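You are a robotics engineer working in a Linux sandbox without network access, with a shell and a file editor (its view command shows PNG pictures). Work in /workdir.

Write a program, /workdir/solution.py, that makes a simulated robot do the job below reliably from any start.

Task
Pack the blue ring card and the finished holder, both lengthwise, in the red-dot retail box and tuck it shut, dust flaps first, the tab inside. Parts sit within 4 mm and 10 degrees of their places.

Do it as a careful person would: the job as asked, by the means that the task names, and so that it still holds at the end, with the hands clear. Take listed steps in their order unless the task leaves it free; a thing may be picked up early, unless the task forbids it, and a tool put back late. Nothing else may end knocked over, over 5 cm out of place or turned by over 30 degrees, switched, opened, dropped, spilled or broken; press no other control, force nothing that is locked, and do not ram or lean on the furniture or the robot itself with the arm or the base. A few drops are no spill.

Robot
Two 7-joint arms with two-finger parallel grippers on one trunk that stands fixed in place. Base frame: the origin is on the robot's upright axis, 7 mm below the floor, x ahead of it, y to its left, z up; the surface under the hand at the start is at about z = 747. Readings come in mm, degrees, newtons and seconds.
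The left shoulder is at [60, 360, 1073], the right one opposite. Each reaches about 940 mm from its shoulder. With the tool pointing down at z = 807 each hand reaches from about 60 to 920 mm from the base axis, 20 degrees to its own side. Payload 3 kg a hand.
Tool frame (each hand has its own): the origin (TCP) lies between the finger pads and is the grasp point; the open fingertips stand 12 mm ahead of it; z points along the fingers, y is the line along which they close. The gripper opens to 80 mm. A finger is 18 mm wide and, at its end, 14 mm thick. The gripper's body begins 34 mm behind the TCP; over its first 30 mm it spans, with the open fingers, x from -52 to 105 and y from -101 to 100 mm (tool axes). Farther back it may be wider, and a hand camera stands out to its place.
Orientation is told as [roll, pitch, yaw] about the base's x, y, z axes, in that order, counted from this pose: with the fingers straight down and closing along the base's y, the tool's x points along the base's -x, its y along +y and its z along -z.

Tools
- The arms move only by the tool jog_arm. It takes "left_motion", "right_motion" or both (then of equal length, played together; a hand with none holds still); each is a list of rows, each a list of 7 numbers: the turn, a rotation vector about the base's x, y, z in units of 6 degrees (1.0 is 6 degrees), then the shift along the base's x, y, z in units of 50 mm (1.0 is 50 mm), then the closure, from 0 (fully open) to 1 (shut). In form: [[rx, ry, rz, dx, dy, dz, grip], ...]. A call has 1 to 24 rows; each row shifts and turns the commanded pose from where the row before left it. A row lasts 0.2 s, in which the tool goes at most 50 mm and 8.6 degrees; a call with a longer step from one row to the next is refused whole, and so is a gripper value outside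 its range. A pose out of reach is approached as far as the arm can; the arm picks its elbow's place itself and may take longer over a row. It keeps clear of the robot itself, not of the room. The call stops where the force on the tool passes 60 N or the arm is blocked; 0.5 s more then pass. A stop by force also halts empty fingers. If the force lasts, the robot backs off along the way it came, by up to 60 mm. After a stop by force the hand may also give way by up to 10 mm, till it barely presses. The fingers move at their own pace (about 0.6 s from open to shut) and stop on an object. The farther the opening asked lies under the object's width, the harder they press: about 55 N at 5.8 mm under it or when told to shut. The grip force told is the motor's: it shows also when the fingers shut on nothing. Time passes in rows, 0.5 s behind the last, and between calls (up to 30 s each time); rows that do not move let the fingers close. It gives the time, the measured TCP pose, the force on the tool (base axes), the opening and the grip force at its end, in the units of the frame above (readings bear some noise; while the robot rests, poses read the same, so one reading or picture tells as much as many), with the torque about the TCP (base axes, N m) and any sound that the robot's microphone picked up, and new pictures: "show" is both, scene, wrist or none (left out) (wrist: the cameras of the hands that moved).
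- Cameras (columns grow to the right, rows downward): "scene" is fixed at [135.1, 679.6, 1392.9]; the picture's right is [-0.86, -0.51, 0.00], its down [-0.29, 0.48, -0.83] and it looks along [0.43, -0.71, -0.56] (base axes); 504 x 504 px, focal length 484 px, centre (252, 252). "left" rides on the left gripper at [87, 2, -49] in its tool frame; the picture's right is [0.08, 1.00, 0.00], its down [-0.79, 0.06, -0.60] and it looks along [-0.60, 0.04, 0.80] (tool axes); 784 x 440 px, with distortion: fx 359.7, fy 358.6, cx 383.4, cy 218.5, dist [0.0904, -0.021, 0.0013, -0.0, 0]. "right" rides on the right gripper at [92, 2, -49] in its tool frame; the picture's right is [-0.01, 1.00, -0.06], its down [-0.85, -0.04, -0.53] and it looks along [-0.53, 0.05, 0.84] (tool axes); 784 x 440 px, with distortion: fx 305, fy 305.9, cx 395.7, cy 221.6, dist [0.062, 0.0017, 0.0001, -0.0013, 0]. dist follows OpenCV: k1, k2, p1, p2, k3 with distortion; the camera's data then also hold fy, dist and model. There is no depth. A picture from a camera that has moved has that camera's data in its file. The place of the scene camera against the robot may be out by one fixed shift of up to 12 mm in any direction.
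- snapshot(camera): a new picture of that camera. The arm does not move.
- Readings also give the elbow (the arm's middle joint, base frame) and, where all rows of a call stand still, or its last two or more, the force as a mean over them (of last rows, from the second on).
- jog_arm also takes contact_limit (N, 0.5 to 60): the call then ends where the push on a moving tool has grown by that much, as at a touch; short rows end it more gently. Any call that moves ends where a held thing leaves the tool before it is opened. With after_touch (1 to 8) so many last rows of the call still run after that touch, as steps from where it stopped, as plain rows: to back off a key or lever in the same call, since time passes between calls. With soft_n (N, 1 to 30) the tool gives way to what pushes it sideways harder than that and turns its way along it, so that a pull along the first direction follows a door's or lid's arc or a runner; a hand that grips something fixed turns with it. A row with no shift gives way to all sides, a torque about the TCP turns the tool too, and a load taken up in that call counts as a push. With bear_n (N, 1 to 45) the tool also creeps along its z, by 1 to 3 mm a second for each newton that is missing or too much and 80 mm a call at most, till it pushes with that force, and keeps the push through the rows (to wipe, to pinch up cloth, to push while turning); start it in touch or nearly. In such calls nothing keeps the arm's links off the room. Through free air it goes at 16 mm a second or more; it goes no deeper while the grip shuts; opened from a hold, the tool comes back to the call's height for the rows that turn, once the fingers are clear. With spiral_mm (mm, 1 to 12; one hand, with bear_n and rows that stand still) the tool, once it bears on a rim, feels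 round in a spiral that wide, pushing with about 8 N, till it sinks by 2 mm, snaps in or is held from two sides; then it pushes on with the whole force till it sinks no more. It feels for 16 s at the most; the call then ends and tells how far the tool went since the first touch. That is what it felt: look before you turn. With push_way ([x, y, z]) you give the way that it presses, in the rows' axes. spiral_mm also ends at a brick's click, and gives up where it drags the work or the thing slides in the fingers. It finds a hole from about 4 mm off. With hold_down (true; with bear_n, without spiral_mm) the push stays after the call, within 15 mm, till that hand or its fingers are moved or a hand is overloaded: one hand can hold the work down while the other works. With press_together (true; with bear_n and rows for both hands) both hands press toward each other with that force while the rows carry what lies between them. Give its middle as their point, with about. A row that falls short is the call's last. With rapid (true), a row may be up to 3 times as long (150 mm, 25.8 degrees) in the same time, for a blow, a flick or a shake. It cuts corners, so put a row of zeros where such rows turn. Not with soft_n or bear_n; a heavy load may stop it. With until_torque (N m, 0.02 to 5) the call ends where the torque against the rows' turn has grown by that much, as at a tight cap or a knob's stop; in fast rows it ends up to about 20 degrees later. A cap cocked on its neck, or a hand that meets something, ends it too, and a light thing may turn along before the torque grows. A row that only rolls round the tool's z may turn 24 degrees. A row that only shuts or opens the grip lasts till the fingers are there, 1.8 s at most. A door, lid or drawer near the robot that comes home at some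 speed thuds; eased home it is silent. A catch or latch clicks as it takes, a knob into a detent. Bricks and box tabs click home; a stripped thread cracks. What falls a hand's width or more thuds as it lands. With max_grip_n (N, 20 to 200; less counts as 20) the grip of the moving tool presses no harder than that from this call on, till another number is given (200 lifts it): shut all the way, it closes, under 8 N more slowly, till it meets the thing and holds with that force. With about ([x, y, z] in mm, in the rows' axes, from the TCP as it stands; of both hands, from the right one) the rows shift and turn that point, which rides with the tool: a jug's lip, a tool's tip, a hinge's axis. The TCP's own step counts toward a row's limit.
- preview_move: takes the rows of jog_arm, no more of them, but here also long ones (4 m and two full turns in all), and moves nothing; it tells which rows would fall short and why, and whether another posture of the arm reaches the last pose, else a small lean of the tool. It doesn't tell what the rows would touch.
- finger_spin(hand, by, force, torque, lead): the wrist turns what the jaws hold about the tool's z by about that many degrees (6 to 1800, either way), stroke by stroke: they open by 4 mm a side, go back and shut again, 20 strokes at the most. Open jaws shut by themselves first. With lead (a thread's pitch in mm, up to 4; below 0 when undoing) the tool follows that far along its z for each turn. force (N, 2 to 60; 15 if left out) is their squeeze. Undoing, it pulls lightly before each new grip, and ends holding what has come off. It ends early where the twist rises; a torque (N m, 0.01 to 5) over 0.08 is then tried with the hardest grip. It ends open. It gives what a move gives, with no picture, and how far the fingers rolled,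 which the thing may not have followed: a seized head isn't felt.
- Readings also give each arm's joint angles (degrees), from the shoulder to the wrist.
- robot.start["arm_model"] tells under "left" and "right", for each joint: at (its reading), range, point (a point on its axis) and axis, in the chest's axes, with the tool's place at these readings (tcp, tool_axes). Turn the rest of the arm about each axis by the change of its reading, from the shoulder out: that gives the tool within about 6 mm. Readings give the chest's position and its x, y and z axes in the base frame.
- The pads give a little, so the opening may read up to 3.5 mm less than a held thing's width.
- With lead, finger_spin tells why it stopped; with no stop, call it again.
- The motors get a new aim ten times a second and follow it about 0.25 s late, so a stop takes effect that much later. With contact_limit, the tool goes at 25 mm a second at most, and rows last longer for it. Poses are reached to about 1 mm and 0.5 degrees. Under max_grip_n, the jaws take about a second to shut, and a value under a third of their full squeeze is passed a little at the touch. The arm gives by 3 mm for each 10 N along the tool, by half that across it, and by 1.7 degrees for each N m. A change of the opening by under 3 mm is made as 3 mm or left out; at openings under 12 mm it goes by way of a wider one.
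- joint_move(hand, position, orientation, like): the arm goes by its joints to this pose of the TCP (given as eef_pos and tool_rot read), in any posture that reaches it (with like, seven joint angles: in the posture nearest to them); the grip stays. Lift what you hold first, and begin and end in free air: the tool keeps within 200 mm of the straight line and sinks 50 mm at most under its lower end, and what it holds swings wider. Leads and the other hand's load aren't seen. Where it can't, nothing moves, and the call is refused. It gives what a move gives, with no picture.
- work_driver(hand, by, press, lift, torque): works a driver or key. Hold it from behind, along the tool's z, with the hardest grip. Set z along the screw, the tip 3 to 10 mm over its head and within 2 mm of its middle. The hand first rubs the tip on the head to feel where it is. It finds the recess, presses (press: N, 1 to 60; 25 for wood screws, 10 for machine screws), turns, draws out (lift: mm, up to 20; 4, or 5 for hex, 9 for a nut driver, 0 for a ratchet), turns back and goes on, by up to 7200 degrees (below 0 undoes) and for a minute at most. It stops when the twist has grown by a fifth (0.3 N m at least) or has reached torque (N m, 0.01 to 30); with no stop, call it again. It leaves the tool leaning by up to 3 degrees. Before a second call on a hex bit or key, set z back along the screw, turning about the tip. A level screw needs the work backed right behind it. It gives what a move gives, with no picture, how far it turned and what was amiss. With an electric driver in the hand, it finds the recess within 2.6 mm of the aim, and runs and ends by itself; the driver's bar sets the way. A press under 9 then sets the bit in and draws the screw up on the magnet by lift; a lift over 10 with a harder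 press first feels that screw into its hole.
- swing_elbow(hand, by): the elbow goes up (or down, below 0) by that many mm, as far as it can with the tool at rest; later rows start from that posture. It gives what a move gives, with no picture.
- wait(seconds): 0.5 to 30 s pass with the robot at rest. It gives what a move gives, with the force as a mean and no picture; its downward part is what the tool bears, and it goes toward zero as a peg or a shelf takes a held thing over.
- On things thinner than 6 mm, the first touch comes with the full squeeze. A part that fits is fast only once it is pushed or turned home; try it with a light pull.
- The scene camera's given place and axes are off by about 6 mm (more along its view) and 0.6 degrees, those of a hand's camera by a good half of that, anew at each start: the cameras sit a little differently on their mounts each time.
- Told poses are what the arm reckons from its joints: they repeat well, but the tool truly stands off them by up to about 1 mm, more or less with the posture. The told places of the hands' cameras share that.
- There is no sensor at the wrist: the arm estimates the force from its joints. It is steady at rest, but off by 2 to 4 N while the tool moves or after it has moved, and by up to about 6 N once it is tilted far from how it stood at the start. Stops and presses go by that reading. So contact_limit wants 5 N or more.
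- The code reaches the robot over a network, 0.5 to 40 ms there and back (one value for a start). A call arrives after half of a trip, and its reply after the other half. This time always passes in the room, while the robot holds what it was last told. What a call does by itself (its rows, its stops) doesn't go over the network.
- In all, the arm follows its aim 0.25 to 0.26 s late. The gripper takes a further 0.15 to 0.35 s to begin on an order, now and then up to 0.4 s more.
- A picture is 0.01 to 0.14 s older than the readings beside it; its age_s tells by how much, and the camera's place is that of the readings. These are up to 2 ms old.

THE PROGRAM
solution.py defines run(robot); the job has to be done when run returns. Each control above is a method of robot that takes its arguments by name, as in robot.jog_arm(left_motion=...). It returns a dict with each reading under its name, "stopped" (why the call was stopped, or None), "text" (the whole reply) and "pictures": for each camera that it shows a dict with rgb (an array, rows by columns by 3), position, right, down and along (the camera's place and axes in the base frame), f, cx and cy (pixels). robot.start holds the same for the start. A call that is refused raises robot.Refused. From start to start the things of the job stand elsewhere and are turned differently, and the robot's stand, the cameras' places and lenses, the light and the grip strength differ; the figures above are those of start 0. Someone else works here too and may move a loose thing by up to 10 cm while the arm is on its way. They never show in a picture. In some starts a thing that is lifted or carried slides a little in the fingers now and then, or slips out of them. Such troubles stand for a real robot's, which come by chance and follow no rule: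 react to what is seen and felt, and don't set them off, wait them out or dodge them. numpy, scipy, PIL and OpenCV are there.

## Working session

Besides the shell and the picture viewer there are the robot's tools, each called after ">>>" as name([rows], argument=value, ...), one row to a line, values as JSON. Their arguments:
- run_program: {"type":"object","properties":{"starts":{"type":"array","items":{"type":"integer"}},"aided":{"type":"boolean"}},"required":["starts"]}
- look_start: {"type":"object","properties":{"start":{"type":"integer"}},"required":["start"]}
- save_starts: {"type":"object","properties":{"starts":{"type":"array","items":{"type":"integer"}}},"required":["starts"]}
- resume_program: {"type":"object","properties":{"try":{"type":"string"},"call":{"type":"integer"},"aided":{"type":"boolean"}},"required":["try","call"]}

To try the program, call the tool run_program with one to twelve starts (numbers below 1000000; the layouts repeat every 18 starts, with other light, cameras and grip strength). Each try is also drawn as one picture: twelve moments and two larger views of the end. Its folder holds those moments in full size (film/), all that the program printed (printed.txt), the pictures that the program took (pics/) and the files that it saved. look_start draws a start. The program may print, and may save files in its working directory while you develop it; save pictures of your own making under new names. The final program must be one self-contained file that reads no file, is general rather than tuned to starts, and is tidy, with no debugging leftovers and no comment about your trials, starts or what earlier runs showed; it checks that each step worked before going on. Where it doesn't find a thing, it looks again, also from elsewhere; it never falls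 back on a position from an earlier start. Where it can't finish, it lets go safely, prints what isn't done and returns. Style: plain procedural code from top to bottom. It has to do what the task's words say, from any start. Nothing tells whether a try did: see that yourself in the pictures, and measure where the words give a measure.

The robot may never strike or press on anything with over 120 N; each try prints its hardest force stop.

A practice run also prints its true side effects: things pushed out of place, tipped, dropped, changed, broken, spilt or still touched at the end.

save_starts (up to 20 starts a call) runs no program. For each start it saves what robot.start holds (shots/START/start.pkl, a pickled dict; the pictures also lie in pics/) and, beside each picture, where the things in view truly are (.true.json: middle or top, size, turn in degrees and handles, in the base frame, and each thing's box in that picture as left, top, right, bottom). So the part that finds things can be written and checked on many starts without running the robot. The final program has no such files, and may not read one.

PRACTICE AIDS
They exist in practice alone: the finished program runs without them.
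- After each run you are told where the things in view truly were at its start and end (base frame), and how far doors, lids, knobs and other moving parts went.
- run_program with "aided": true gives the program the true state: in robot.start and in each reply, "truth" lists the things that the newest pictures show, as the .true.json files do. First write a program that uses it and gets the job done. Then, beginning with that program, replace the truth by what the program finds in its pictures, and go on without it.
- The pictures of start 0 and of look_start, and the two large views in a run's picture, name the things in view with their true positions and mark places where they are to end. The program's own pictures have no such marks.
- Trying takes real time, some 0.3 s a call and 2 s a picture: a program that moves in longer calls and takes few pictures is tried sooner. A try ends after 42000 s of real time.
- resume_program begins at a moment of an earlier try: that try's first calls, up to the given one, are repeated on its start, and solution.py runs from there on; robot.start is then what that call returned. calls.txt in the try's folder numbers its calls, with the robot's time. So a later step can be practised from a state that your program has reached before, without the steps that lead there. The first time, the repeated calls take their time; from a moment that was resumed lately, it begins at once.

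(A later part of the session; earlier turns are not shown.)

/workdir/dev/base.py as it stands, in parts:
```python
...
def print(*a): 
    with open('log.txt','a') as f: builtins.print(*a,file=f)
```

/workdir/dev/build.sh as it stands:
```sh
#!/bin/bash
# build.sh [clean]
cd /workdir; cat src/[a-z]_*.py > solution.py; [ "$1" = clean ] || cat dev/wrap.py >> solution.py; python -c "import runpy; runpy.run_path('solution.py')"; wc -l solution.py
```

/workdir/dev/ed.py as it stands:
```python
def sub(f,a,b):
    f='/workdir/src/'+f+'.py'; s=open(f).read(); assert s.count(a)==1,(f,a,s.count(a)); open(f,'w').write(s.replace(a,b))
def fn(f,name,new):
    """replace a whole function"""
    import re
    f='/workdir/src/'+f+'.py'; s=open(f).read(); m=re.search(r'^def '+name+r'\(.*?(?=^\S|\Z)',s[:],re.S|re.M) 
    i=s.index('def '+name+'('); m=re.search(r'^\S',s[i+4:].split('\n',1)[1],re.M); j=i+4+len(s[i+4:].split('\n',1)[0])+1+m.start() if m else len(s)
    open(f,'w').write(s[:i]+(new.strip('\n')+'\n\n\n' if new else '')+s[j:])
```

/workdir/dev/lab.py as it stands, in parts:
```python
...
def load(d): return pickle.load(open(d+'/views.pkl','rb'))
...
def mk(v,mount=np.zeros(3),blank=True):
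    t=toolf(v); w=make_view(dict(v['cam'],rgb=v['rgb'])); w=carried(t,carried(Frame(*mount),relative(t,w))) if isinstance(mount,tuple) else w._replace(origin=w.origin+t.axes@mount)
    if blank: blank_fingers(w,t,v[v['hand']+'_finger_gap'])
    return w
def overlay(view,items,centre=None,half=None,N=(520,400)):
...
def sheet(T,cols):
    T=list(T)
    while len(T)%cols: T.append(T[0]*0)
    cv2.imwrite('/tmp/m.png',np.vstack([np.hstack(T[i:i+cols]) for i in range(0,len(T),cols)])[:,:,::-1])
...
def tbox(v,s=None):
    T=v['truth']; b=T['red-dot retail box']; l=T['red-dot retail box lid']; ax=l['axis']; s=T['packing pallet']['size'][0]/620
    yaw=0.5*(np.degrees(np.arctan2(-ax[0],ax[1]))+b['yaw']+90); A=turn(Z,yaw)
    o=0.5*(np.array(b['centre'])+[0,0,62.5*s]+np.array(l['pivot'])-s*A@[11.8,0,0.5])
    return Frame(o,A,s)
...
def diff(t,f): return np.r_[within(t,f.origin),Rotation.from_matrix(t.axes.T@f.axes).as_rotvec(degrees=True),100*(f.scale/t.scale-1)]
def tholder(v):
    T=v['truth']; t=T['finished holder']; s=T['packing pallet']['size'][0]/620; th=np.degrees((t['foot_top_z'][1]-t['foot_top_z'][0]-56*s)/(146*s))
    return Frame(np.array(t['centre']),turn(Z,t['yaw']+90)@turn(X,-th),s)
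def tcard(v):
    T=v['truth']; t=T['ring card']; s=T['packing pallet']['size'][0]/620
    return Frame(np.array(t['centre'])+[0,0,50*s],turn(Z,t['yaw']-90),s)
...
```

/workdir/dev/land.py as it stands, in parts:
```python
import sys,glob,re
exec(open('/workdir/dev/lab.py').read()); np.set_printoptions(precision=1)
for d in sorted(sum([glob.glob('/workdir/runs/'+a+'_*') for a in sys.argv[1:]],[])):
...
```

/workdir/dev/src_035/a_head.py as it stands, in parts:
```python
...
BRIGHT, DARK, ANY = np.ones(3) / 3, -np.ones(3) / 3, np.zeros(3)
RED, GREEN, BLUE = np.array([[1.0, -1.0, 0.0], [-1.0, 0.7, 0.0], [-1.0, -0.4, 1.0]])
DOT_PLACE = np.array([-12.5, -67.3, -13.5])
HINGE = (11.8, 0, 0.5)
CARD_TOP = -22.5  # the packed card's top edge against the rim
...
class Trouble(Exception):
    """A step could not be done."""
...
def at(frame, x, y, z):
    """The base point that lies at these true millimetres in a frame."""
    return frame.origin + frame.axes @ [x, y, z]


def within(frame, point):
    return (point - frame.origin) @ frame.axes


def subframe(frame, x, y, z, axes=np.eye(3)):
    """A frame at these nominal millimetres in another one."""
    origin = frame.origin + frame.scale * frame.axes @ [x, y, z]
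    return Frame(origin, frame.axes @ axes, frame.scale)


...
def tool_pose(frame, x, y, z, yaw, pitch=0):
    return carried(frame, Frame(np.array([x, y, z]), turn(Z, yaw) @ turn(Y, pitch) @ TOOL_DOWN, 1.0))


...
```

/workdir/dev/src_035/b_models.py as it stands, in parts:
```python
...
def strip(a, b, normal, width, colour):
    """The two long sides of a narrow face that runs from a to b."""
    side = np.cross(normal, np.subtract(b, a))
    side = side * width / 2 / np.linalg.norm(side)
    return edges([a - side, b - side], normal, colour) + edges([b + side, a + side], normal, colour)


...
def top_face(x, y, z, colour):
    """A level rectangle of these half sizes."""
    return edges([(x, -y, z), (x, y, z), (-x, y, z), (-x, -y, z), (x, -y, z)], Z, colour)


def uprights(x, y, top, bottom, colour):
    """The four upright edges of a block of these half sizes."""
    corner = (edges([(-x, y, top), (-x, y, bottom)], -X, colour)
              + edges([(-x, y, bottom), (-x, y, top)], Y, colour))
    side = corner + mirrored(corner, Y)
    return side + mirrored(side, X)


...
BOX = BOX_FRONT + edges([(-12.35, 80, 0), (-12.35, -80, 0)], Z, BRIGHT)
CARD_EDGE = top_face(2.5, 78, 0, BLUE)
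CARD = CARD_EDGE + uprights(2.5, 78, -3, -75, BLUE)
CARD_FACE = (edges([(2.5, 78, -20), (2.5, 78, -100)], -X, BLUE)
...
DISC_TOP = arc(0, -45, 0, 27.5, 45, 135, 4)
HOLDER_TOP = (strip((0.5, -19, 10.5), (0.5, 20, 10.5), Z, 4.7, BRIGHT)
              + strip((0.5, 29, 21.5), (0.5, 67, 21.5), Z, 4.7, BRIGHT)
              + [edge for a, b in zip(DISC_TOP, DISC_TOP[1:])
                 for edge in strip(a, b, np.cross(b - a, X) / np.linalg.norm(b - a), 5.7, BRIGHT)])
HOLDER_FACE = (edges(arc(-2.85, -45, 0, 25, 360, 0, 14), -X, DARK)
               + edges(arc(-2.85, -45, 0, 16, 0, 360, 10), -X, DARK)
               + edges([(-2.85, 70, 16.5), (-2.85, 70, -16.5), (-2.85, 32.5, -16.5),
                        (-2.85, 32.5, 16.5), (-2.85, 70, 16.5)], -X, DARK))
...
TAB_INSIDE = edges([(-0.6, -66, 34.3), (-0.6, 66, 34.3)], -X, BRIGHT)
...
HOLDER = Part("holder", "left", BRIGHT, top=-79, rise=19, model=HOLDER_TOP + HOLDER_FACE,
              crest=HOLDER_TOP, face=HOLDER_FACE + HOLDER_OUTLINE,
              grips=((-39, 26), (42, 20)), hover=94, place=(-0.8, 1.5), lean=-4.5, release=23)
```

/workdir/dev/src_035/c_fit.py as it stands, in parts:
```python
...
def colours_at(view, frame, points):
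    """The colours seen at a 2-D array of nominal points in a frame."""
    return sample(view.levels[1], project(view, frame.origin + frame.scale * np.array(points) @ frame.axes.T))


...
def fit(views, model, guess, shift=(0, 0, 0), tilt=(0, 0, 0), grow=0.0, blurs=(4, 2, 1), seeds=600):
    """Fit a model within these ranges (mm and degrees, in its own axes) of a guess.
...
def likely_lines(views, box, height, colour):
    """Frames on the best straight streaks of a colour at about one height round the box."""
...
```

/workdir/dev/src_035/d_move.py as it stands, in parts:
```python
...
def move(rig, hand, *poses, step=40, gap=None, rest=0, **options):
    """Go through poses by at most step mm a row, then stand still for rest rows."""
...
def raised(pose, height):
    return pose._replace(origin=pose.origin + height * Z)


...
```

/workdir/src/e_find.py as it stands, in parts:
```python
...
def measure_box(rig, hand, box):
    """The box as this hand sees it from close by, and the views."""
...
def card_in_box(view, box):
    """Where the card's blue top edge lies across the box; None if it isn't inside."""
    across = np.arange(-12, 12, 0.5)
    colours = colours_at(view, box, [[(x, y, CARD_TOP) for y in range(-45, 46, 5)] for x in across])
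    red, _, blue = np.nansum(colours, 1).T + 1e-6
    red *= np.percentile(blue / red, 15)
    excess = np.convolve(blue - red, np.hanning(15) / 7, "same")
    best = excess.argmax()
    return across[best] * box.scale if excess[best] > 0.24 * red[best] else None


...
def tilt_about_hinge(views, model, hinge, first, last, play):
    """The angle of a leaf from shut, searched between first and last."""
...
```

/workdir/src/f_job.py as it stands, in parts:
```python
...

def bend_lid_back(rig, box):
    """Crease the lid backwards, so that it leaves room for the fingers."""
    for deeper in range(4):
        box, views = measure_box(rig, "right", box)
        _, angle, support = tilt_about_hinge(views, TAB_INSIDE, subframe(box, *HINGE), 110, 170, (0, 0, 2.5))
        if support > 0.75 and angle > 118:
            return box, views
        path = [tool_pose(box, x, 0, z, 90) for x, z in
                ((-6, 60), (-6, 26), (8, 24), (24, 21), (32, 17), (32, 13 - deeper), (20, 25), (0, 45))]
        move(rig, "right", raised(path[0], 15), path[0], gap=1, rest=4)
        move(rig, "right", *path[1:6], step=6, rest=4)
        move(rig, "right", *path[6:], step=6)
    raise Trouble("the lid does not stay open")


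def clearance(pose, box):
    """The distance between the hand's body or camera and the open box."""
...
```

View /tmp/m.png

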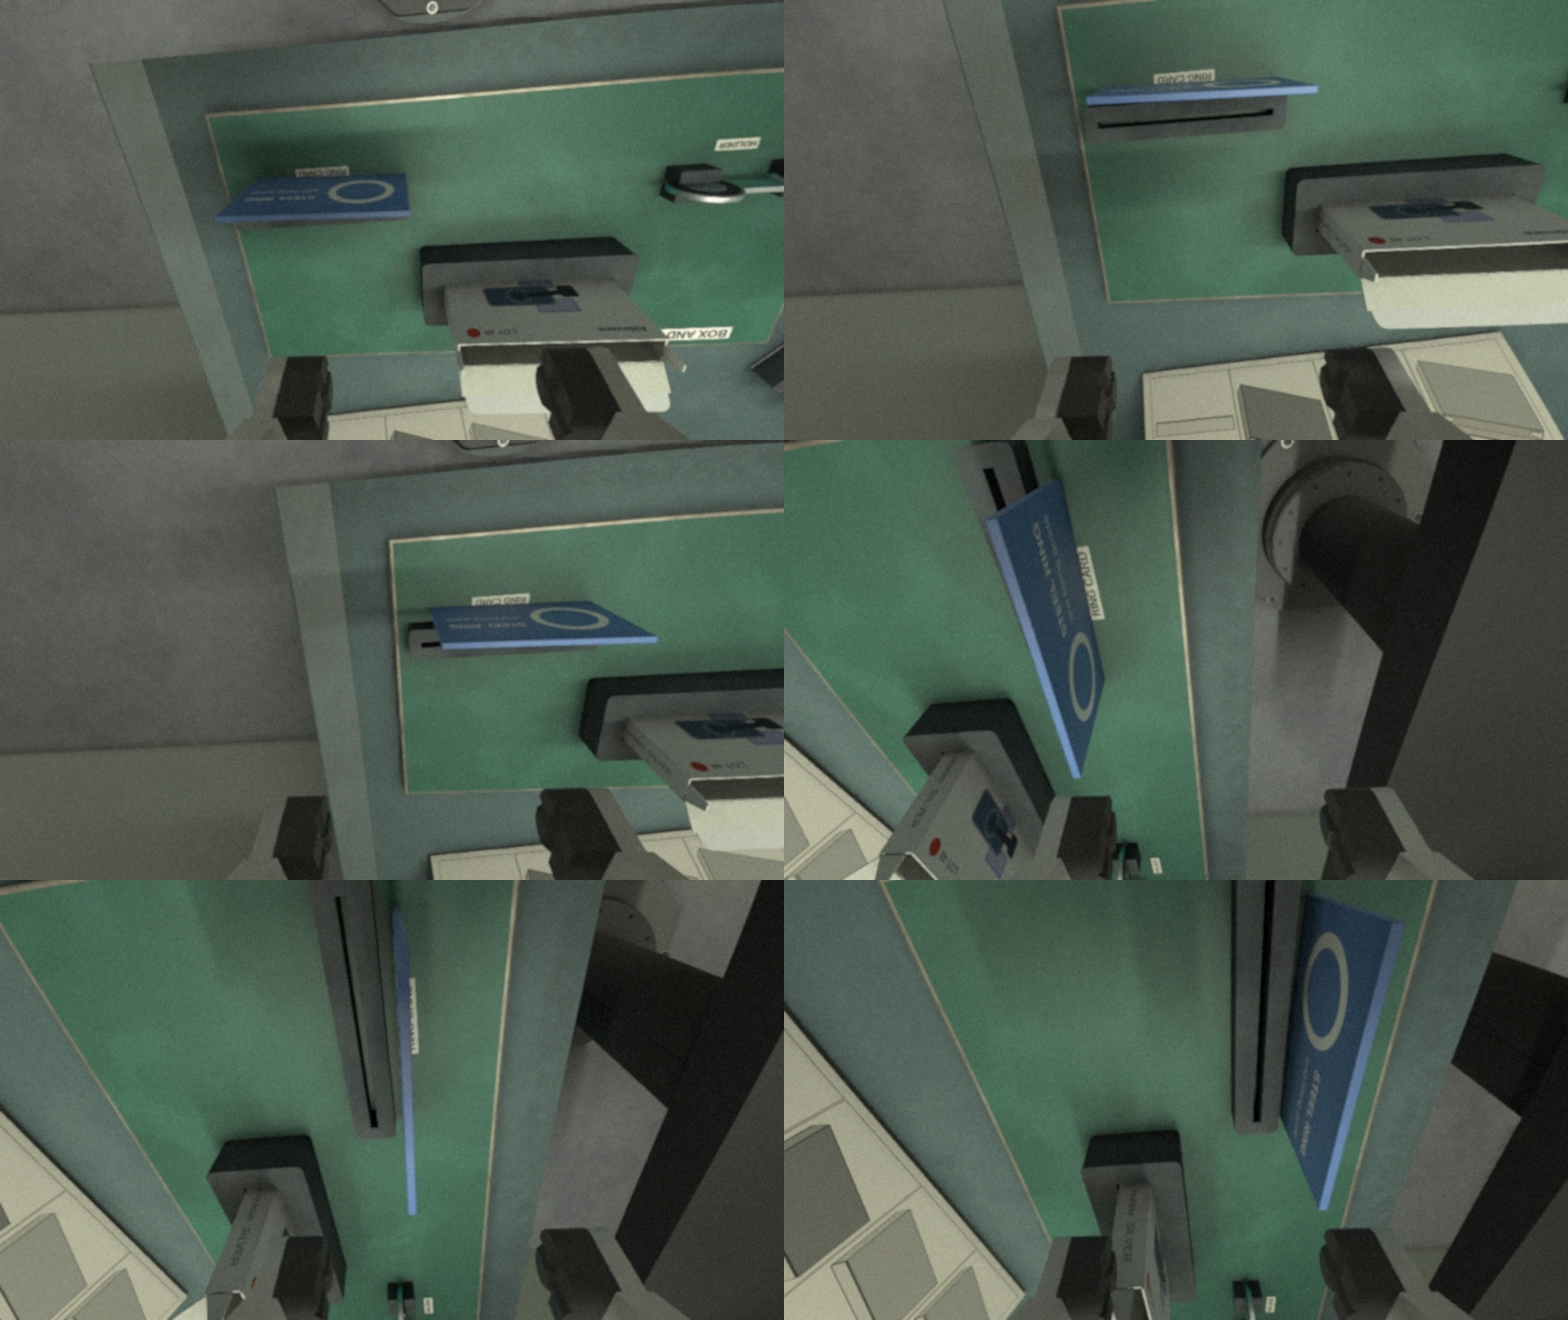

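```bash
cd /workdir && cat > dev/marg.py <<'EOF'
import glob,re,sys,collections,numpy as np
D=collections.defaultdict(list)
for d in sorted(sum([glob.glob('/workdir/runs/'+a+'_*') for a in sys.argv[1:]],[])):
    best={}
    for l in open(d+'/log.txt'):
        m=re.match(r'  (\d+) (\S+) ([A-Z_]+ )?(-?[\d.]+) ',l)
        if m:
            k=(m[2],m[3],m[1]); best[k]=max(best.get(k,-1),float(m[4]))
    for k,v in best.items(): D[k[:2]].append((v,d[-11:].replace('start','').strip('/')+':'+k[2]))
for k,v in D.items():
    v.sort(); a=np.array([x[0] for x in v])
    print(k,len(a),np.percentile(a,[0,5,25,50,75,100]).round(2)); print('     ',' '.join(f'{x[0]}@{x[1]}' for x in v[:6]))
    if 'tilt_about' in k[0]: print('     hist',np.histogram(a,np.arange(0,1.01,.05))[0])
EOF
python dev/marg.py 026 031 032 033 035 046 047
```

```text
('find_box', 'BOX ') 84 [0.58 0.6  0.7  0.78 0.81 0.92]
      0.58@031_22:88 0.58@035_41:88 0.58@046_53:88 0.59@033_36:88 0.6@026_0:88 0.6@031_12:88
('find_box', 'PALLET ') 84 [0.78 0.81 0.84 0.86 0.87 0.92]
      0.78@047_60:88 0.8@026_11:88 0.8@032_29:88 0.8@047_56:88 0.81@026_4:88 0.81@031_20:88
('measure_box<bend_lid_back', 'BOX ') 169 [0.8  0.82 0.84 0.86 0.88 0.96]
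      0.8@035_47:110 0.8@047_63:110 0.81@026_6:110 0.81@031_15:110 0.81@031_15:98 0.81@032_29:110
('tilt_about_hinge<bend_lid_back', 'TAB_INSIDE ') 169 [0.23 0.3  0.4  0.67 0.99 1.  ]
      0.23@047_54:98 0.25@031_15:98 0.26@035_47:98 0.28@026_3:98 0.28@035_41:98 0.28@047_59:98
     hist [ 0  0  0  0  1  9 18 13 15 11  6  7  4  1  0  1  7  3 15 58]
('fit_standing<find_part', 'CARD ') 100 [0.46 0.66 0.8  0.85 0.88 0.93]
      0.46@047_63:119 0.48@047_63:146 0.54@047_63:191 0.61@026_2:128 0.62@026_5:128 0.66@026_11:128
('pick<pack', 'CARD_EDGE ') 84 [0.81 0.86 0.92 0.94 0.95 0.99]
      0.81@033_31:132 0.82@047_61:132 0.83@047_56:132 0.84@031_16:132 0.86@033_37:132 0.87@032_16:132
('measure_held<lower_into_box', 'BOX_FRONT ') 83 [0.63 0.66 0.71 0.78 0.88 0.93]
      0.63@031_13:211 0.64@032_18:204 0.64@032_28:195 0.64@032_29:196 0.66@032_14:253 0.67@032_14:256
('measure_held<lower_into_box', 'CARD_FACE ') 36 [0.99 1.   1.   1.   1.   1.  ]
      0.99@031_22:140 1.0@026_0:140 1.0@026_10:140 1.0@026_11:140 1.0@026_1:140 1.0@026_2:140
('measure_box<pack', 'BOX ') 170 [0.81 0.83 0.84 0.86 0.88 0.93]
      0.81@031_20:155 0.81@032_29:155 0.82@031_15:155 0.82@035_41:156 0.82@035_41:212 0.82@047_60:199
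('measure_box', 'BOX ') 229 [0.78 0.82 0.84 0.86 0.87 0.93]
      0.78@035_47:239 0.79@026_3:237 0.8@032_26:251 0.8@047_62:254 0.81@031_15:236 0.81@032_29:237
('fit_standing<find_part', None) 124 [0.11 0.56 0.83 0.96 1.   1.  ]
      0.11@026_5:183 0.48@031_18:279 0.54@031_18:252 0.54@033_33:229 0.55@031_13:268 0.55@032_18:261
('pick<pack', 'HOLDER_TOP ') 90 [0.43 0.55 0.7  0.9  1.   1.  ]
      0.43@033_37:189 0.46@033_37:211 0.48@033_31:190 0.49@032_26:187 0.52@035_40:201 0.58@035_47:189
('measure_held<lower_into_box', 'HOLDER_FACE ') 25 [0.83 0.85 0.88 0.91 0.94 1.  ]
      0.83@031_21:196 0.85@031_18:195 0.86@026_9:195 0.87@031_13:196 0.88@026_3:196 0.88@031_17:196
('holder_in_box<shows', 'HOLDER_TOP ') 27 [0.32 0.46 0.93 0.98 1.   1.  ]
      0.32@031_13:232 0.42@031_13:226 0.55@031_25:216 0.58@031_25:210 0.6@031_18:210 0.63@031_18:216
('tilt_about_hinge<fold_flap', None) 73 [0.68 0.93 0.98 0.99 0.99 1.  ]
      0.68@033_31:223 0.73@047_56:220 0.8@046_50:222 0.89@033_28:222 0.95@035_40:233 0.95@046_39:244
     hist [ 0  0  0  0  0  0  0  0  0  0  0  0  0  1  1  0  1  1  3 66]
('tilt_about_hinge<fold_flap', 'FLAP ') 73 [0.68 0.69 0.72 0.92 0.97 0.99]
      0.68@031_14:227 0.68@032_23:226 0.68@033_14:231 0.68@033_31:231 0.69@032_15:226 0.7@026_2:226
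     hist [ 0  0  0  0  0  0  0  0  0  0  0  0  0 14 13  7  0  0 13 26]
('tilt_about_hinge<find_tab', 'TAB_TIP ') 89 [0.42 0.53 0.99 1.   1.   1.  ]
      0.42@031_15:307 0.42@031_15:319 0.51@031_15:331 0.52@031_16:332 0.53@031_15:295 0.53@031_16:296
     hist [ 0  0  0  0  0  0  0  0  2  0  8  2  0  0  0  0  0  0  0 77]
('tilt_about_hinge<lid_angle', 'LID ') 148 [0.35 0.81 0.94 0.97 0.99 1.  ]
      0.35@026_8:276 0.42@033_38:280 0.77@047_57:290 0.79@031_15:286 0.79@031_16:287 0.79@032_15:286
     hist [ 0  0  0  0  0  0  1  0  1  0  0  0  0  0  0  4 13  5 26 98]
('fit_standing<measure_standing', 'CARD ') 78 [0.39 0.56 0.68 0.71 0.73 0.84]
      0.39@047_63:137 0.51@047_63:182 0.53@047_63:155 0.55@047_63:200 0.56@047_63:173 0.57@047_63:128
('fit_standing<measure_standing', None) 120 [0.06 0.1  0.21 0.92 0.96 0.99]
      0.06@032_18:279 0.07@033_33:265 0.1@031_25:234 0.1@031_25:243 0.1@032_18:243 0.1@032_18:297
('measure_held<lower_into_box', None) 22 [-0.01 -0.01  0.02  0.84  0.89  0.94]
      -0.01@032_14:253 -0.01@032_14:256 0.0@032_14:201 0.0@032_14:250 0.01@032_14:195 0.01@032_14:311
('measure_held<bring_over_box', 'BOX_FRONT ') 111 [0.61 0.7  0.73 0.76 0.89 0.95]
      0.61@033_32:256 0.64@033_28:198 0.66@033_18:198 0.66@033_38:198 0.67@047_58:198 0.69@033_36:198
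('measure_held<bring_over_box', 'CARD_FACE ') 47 [0.99 1.   1.   1.   1.   1.  ]
      0.99@033_30:141 1.0@033_14:141 1.0@033_18:141 1.0@033_28:141 1.0@033_31:141 1.0@033_32:141
('measure_held<bring_over_box', None) 64 [0.84 0.85 0.87 0.89 0.9  0.97]
      0.84@035_45:196 0.84@046_39:221 0.85@035_39:197 0.85@046_39:198 0.85@046_39:209 0.86@033_34:199
```

```bash
cd /workdir && cat > /tmp/t.py <<'EOF'
exec(open('/workdir/dev/lab.py').read())
from multiprocessing import Pool
R=sorted(sum([glob.glob('/workdir/runs/'+a+'_*') for a in('033','035','046','047')],[]))
COL=[BLUE,np.array([-.6,-.3,1]),np.array([-.3,-.4,1]),np.array([0,-.5,1]),np.array([-.4,-.6,1])]
def job(d):
    L=load(d); V=[v for v in L if v['tag']=='measure_standing' and v['hand']=='right'][:3]
    W=[mk(v,v['mount']) for v in V]; t=tcard(V[0]); out=[]
    V2=[v for v in L if v['tag']=='find_part' and v['hand']=='right'][:3]; W2=[mk(v,v['mount']) for v in V2]
    for c in COL:
        M=top_face(2.5,78,0,c)+uprights(2.5,78,-3,-75,BLUE)
        f,q=fit(W,M,t,shift=(6,12,4),tilt=(3.5,0,6),seeds=1000)
        g,r=fit(W,M,subframe(t,0,40,0),shift=(6,12,4),tilt=(3.5,0,6),seeds=1000)
        g,r2=fit(W,M,subframe(t,30,0,0),shift=(6,12,4),tilt=(3.5,0,6),seeds=1000)
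        g,r3=fit(W2,M,t,shift=(6,12,4),tilt=(3.5,0,6),seeds=1000)
        out.append([q,r,r2,r3,*diff(t,f)[:3]])
    return out
A=np.array(Pool(8).map(job,R))
for i,c in enumerate(COL): print(c,'true',np.percentile(A[:,i,0],[0,10,50]),'slid',np.percentile(A[:,i,1],[50,100]),'off',np.percentile(A[:,i,2],[50,100]),'far',np.percentile(A[:,i,3],[0,50]),A[:,i,4:].mean(0),A[:,i,4:].std(0))
T=[]
for d,c in(('033_start37',189),('033_start31',190),('032_start26',187),('035_start40',201),('035_start47',189),('047_start54',None)):
    L=load('/workdir/runs/'+d); v=[v for v in L if v['tag']=='pick' and v['hand']=='left'][0]; w=mk(v,v['mount'])
    f,q=fit([w],HOLDER_TOP,tholder(v),shift=(5,0,0),tilt=(0,0,3),blurs=(2,1)); print(d,q)
    T.append(overlay(w,[(HOLDER_TOP,f)]))
sheet(T,3)
EOF
nproc; OMP_NUM_THREADS=1 timeout 560 python /tmp/t.py
```

```text
2
[-1.  -0.4  1. ] true [0.57 0.66 0.72] slid [0.49 0.56] off [0.09 0.17] far [0.46 0.86] [ 0.    0.03 -1.1 ] [0.45 0.49 0.48]
[-0.6 -0.3  1. ] true [0.74 0.76 0.78] slid [0.54 0.58] off [0.08 0.1 ] far [0.82 0.99] [ 0.02  0.16 -0.33] [0.44 0.5  0.43]
[-0.3 -0.4  1. ] true [0.75 0.77 0.79] slid [0.55 0.58] off [0.07 0.15] far [0.86 0.99] [ 0.01  0.25 -0.32] [0.44 0.5  0.44]
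[ 0.  -0.5  1. ] true [0.75 0.77 0.79] slid [0.55 0.58] off [0.1  0.15] far [0.87 0.98] [ 0.01  0.32 -0.33] [0.44 0.5  0.45]
[-0.4 -0.6  1. ] true [0.73 0.75 0.78] slid [0.54 0.58] off [0.07 0.1 ] far [0.78 0.98] [ 0.02  0.12 -0.35] [0.44 0.49 0.43]
033_start37 0.5059952537167207
033_start31 0.5060843463978555
032_start26 0.4887896048464139
035_start40 0.5068982287837674
035_start47 0.6021831900516846
047_start54 0.931118826156152
```

View /tmp/m.png

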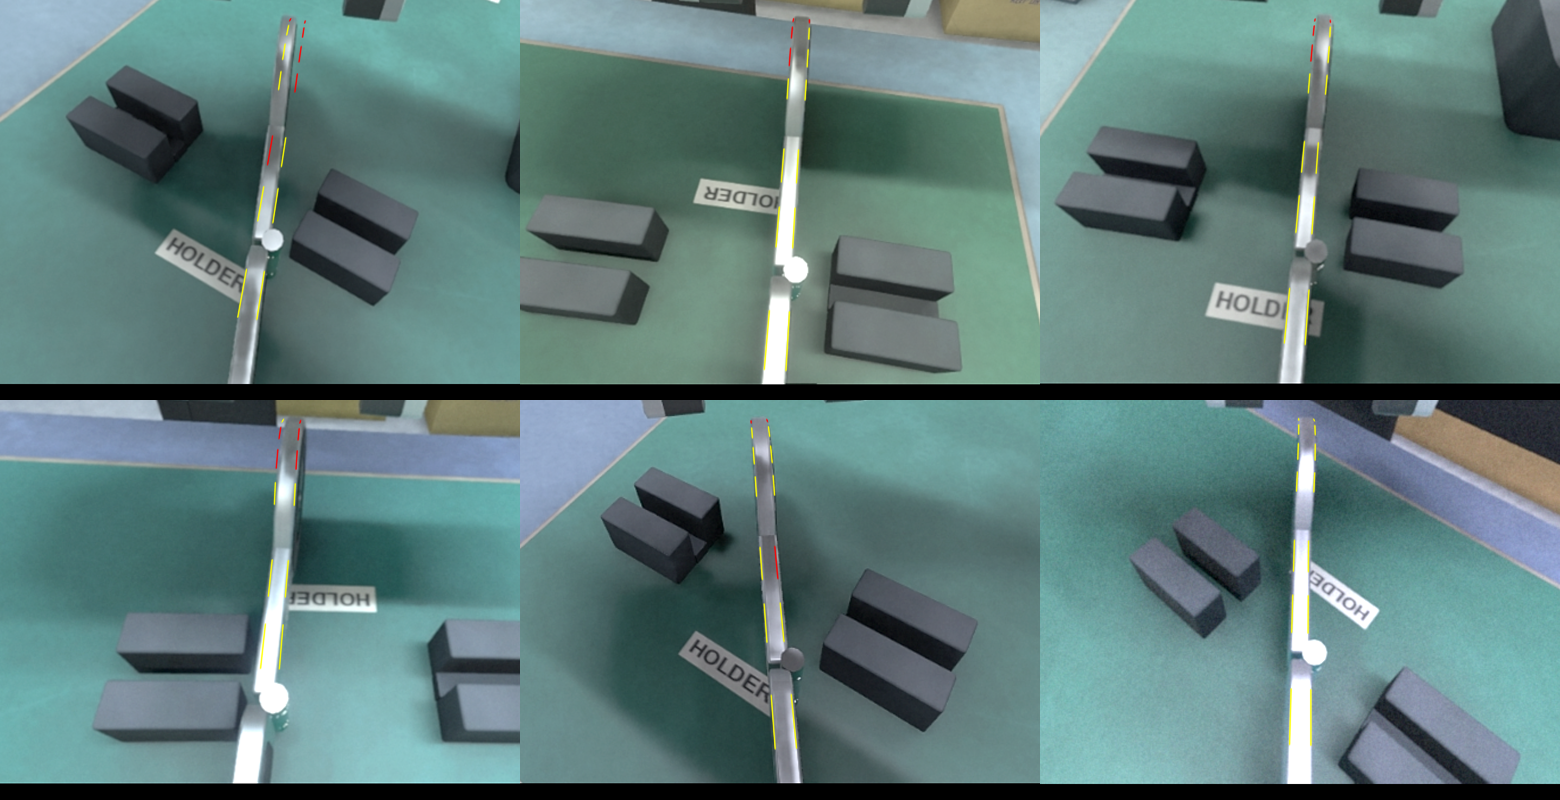

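```bash
cd /workdir && cat > /tmp/t.py <<'EOF'
exec(open('/workdir/dev/lab.py').read())
from multiprocessing import Pool
R=sorted(sum([glob.glob('/workdir/runs/'+a+'_*') for a in('032','033','035','046','047')],[]))
COL=[BRIGHT,np.array([1.,0,0]),np.array([1.,-.3,0]),np.array([1,-.6,0]),np.array([1,-.6,0.3]),np.array([1.3,-.3,-.3])]
PALE=np.array([-.4,-.4,1])
def job(d):
    L=load(d); g=lambda tag,h='left':[v for v in L if v['tag']==tag and v['hand']==h]
    if not g('pick'): return None
    M3=lambda V:[mk(v,v['mount']) for v in V]
    P=g('pick')[:1]; t=tholder(P[0]); WP=M3(P); WS=M3([v for v in g('measure_standing') if v['call']<P[0]['call']][-3:]); WF=M3(g('find_part')[:3]); out=[]
    for c in COL:
        M=[[a,b,n,c] for a,b,n,_ in HOLDER_TOP]
        s,qs=fit(WS,M+HOLDER_FACE,t,shift=(6,12,4),tilt=(3.5,0,6),seeds=1000)
        f,q=fit(WP,M,s,shift=(5,0,0),tilt=(0,0,3),blurs=(2,1))
        r=max(fit(WP,M,subframe(s,dx,0,0),shift=(5,0,0),tilt=(0,0,3),blurs=(2,1))[1] for dx in(-25,25))
        _,qf=fit(WF,M+HOLDER_FACE,t,shift=(6,12,4),tilt=(3.5,0,6),seeds=600)
        out.append([q,r,qs,qf,within(t,at(f,0,-39,26))[0],within(t,at(s,0,-39,26))[0],*diff(t,s)[1:3]])
    P=g('pick','right')[:1]; t=tcard(P[0]); f,q=fit(M3(P),top_face(2.5,78,0,PALE),t,shift=(5,0,0),tilt=(0,0,3),blurs=(2,1))
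    out.append([q,max(fit(M3(P),top_face(2.5,78,0,PALE),subframe(t,dx,0,0),shift=(5,0,0),tilt=(0,0,3),blurs=(2,1))[1] for dx in(-25,25)),0,0,diff(t,f)[0],0,0,0])
    return out
A=np.array([a for a in Pool(2).map(job,R) if a])
for i,c in enumerate(COL+[PALE]): print(c,'pick',np.percentile(A[:,i,0],[0,10,50]),'off',np.percentile(A[:,i,1],[50,90,100]),'stand',np.percentile(A[:,i,2],[0,50]),'far',np.percentile(A[:,i,3],[0,5,50]),A[:,i,4:].mean(0),np.abs(A[:,i,4:]-A[:,i,4:].mean(0)).max(0))
EOF
OMP_NUM_THREADS=1 timeout 570 python /tmp/t.py
```

```text
[0.33 0.33 0.33] pick [0.48 0.61 0.87] off [0.18 0.3  0.39] stand [0.8  0.96] far [0.69 0.71 0.94] [-0.14 -0.24 -0.17  0.03] [3.05 1.56 1.26 0.86]
[1. 0. 0.] pick [0.57 0.74 0.96] off [0.17 0.29 0.37] stand [0.83 0.96] far [0.7  0.71 0.94] [-0.12 -0.24 -0.19  0.08] [1.27 1.54 1.04 0.87]
[ 1.  -0.3  0. ] pick [0.56 0.84 0.97] off [0.14 0.25 0.33] stand [0.83 0.97] far [0.7  0.71 0.94] [-0.12 -0.24 -0.2   0.11] [1.24 1.53 0.92 0.88]
[ 1.  -0.6  0. ] pick [0.62 0.84 0.96] off [0.1  0.21 0.31] stand [0.82 0.96] far [0.7  0.71 0.93] [-0.14 -0.25 -0.21  0.17] [1.06 1.52 0.9  0.81]
[ 1.  -0.6  0.3] pick [0.54 0.81 0.97] off [0.15 0.26 0.35] stand [0.83 0.97] far [0.7  0.71 0.94] [-0.12 -0.25 -0.21  0.12] [1.34 1.54 1.   0.83]
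[ 1.3 -0.3 -0.3] pick [0.66 0.87 0.98] off [0.15 0.25 0.36] stand [0.84 0.97] far [0.7  0.71 0.94] [-0.14 -0.24 -0.2   0.13] [1.05 1.52 1.3  0.84]
[-0.4 -0.4  1. ] pick [0.5  0.68 0.88] off [0.1  0.28 0.33] stand [0. 0.] far [0. 0. 0.] [0.03 0.   0.   0.  ] [1.61 0.   0.   0.  ]
```

```bash
cd /workdir && cat > /tmp/e3.py <<'EOF'
exec(open('/workdir/dev/ed.py').read())
sub('a_head','''DOT_PLACE =''','''PALE_BLUE, STEEL = np.array([[-0.5, -0.35, 1.0], [1.2, -0.5, -0.1]])
DOT_PLACE =''')
sub('b_models','CARD = CARD_EDGE + uprights','CARD = top_face(2.5, 78, 0, PALE_BLUE) + uprights')
s=open('/workdir/src/b_models.py').read()
s=s.replace('Z, 4.7, BRIGHT)','Z, 4.7, STEEL)').replace('5.7, BRIGHT)','5.7, STEEL)')
open('/workdir/src/b_models.py','w').write(s)
fn('f_job','bend_lid_back','''
def bend_lid_back(rig, box):
    """Crease the lid backwards, so that it leaves room for the fingers.  Gives the box and views of it."""
    box, _ = measure_box(rig, "right", box)
    for deeper in range(3):
        path = [tool_pose(box, x, 0, z, 90) for x, z in
                ((-6, 60), (-6, 26), (8, 24), (24, 21), (32, 17), (32, 13 - deeper), (20, 25), (0, 45))]
        move(rig, "right", raised(path[0], 15), path[0], gap=1, rest=4)
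        move(rig, "right", *path[1:6], step=6, rest=4)
        move(rig, "right", *path[6:], step=6)
        box, views = measure_box(rig, "right", box)
        _, angle, support = tilt_about_hinge(views, TAB_INSIDE, subframe(box, *HINGE), 110, 170, (0, 0, 2.5))
        if support > 0.66 and angle > 118:
            return box, views
    raise Trouble("the lid does not stay open")
''')
EOF
python /tmp/e3.py && dev/build.sh && cat > /tmp/t.py <<'EOF'
exec(open('/workdir/dev/lab.py').read())
from multiprocessing import Pool
R=sorted(sum([glob.glob('/workdir/runs/'+a+'_*') for a in('026','031','032','033','035','046','047')],[]))
def cib(view, box):
    across = np.arange(-12, 12, 0.5)
    colours = colours_at(view, box, [[(x, y, CARD_TOP) for y in range(-45, 46, 5)] for x in across])
    red, _, blue = np.nansum(colours, 1).T + 1e-6
    red *= np.percentile(blue / red, 15)
    excess = np.convolve(blue - red, np.hanning(15) / 7, "same")
    best = excess.argmax()
    return excess[best]/red[best]
def hib(view, box):
    x, y = np.mgrid[-10:4.0, 5:52.0]
    shade = colours_at(view, box, np.stack([x, y, np.full_like(x, -78)], -1)) @ BRIGHT
    notch = cv2.morphologyEx(cv2.GaussianBlur(shade, (0, 0), 0.8), cv2.MORPH_BLACKHAT, np.ones((1, 15)))
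    notch[np.abs(y - 28.3) > 12] = 0
    return notch.max()/ shade.mean()
def job(d):
    L=load(d); g=lambda tag,h='left':[v for v in L if v['tag']==tag and v['hand']==h]
    if not g('pick'): return None
    M3=lambda V:[mk(v,v['mount']) for v in V]
    V=g('find_part')[:3]; t=tholder(V[0]); W=M3(V); b=tbox(V[0]); out=[]
    for c in(BRIGHT,STEEL):
        e=[within(t,l.origin) for l in likely_lines(W,b,HOLDER.top,c)]
        out.append(([i for i,x in enumerate(e) if abs(x[0])<12 and abs(x[1])<24]+[9])[0])
    for h,f in(('right',cib),('left',hib)):
        V=g('measure_box',h); p=g('pick',h)[0]['call']
        for U in([v for v in V if v['call']<p][-3:],[v for v in V if v['call']>p][:3]):
            if len(U)<3: out.append(np.nan); continue
            W=M3(U); b,_=fit(W,BOX,tbox(U[1]),shift=(4,4,4),tilt=(0,0,1.5)); out.append(f(W[1],b))
    return d[-11:].replace('start',''),out
O=[a for a in Pool(2).map(job,R) if a]; A=np.array([o[1] for o in O])
print(np.bincount(A[:,0].astype(int)),np.bincount(A[:,1].astype(int)))
for i,s in((2,-1),(3,1),(4,-1),(5,1)): print(i,[f'{A[j,i]:.2f}@{O[j][0]}' for j in np.argsort(s*A[:,i])[:12]])
EOF
OMP_NUM_THREADS=1 timeout 570 python /tmp/t.py
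```

```text
1000 solution.py
[83] [83]
2 ['0.15@031_12', '0.11@033_31', '0.10@046_48', '0.09@031_21', '0.09@035_41', '0.09@032_15', '0.08@031_15', '0.08@035_33', '0.08@031_14', '0.08@047_58', '0.08@/026_7', '0.08@032_14']
3 ['0.04@047_60', '0.31@033_38', '0.31@031_19', '0.32@032_28', '0.32@/026_4', '0.36@047_56', '0.36@/026_3', '0.36@/026_2', '0.36@035_46', '0.38@031_22', '0.38@046_51', '0.39@047_61']
4 ['0.22@046_48', '0.21@032_29', '0.19@/026_3', '0.19@/026_9', '0.17@031_14', '0.13@046_39', '0.13@047_55', '0.13@035_33', '0.13@032_26', '0.13@/026_2', '0.13@035_47', '0.13@046_49']
5 ['0.03@035_30', '0.05@035_33', '0.07@033_33', '0.07@033_32', '0.07@032_18', '0.08@032_14', '0.09@035_39', '0.09@046_33', '0.10@031_13', '0.12@035_43', '0.41@031_25', '0.58@046_43']
```

```bash
cd /workdir && sed -i 's/excess\[best\] > 0.24/excess[best] > 0.22/' src/e_find.py && dev/build.sh
```

```text
1000 solution.py
```

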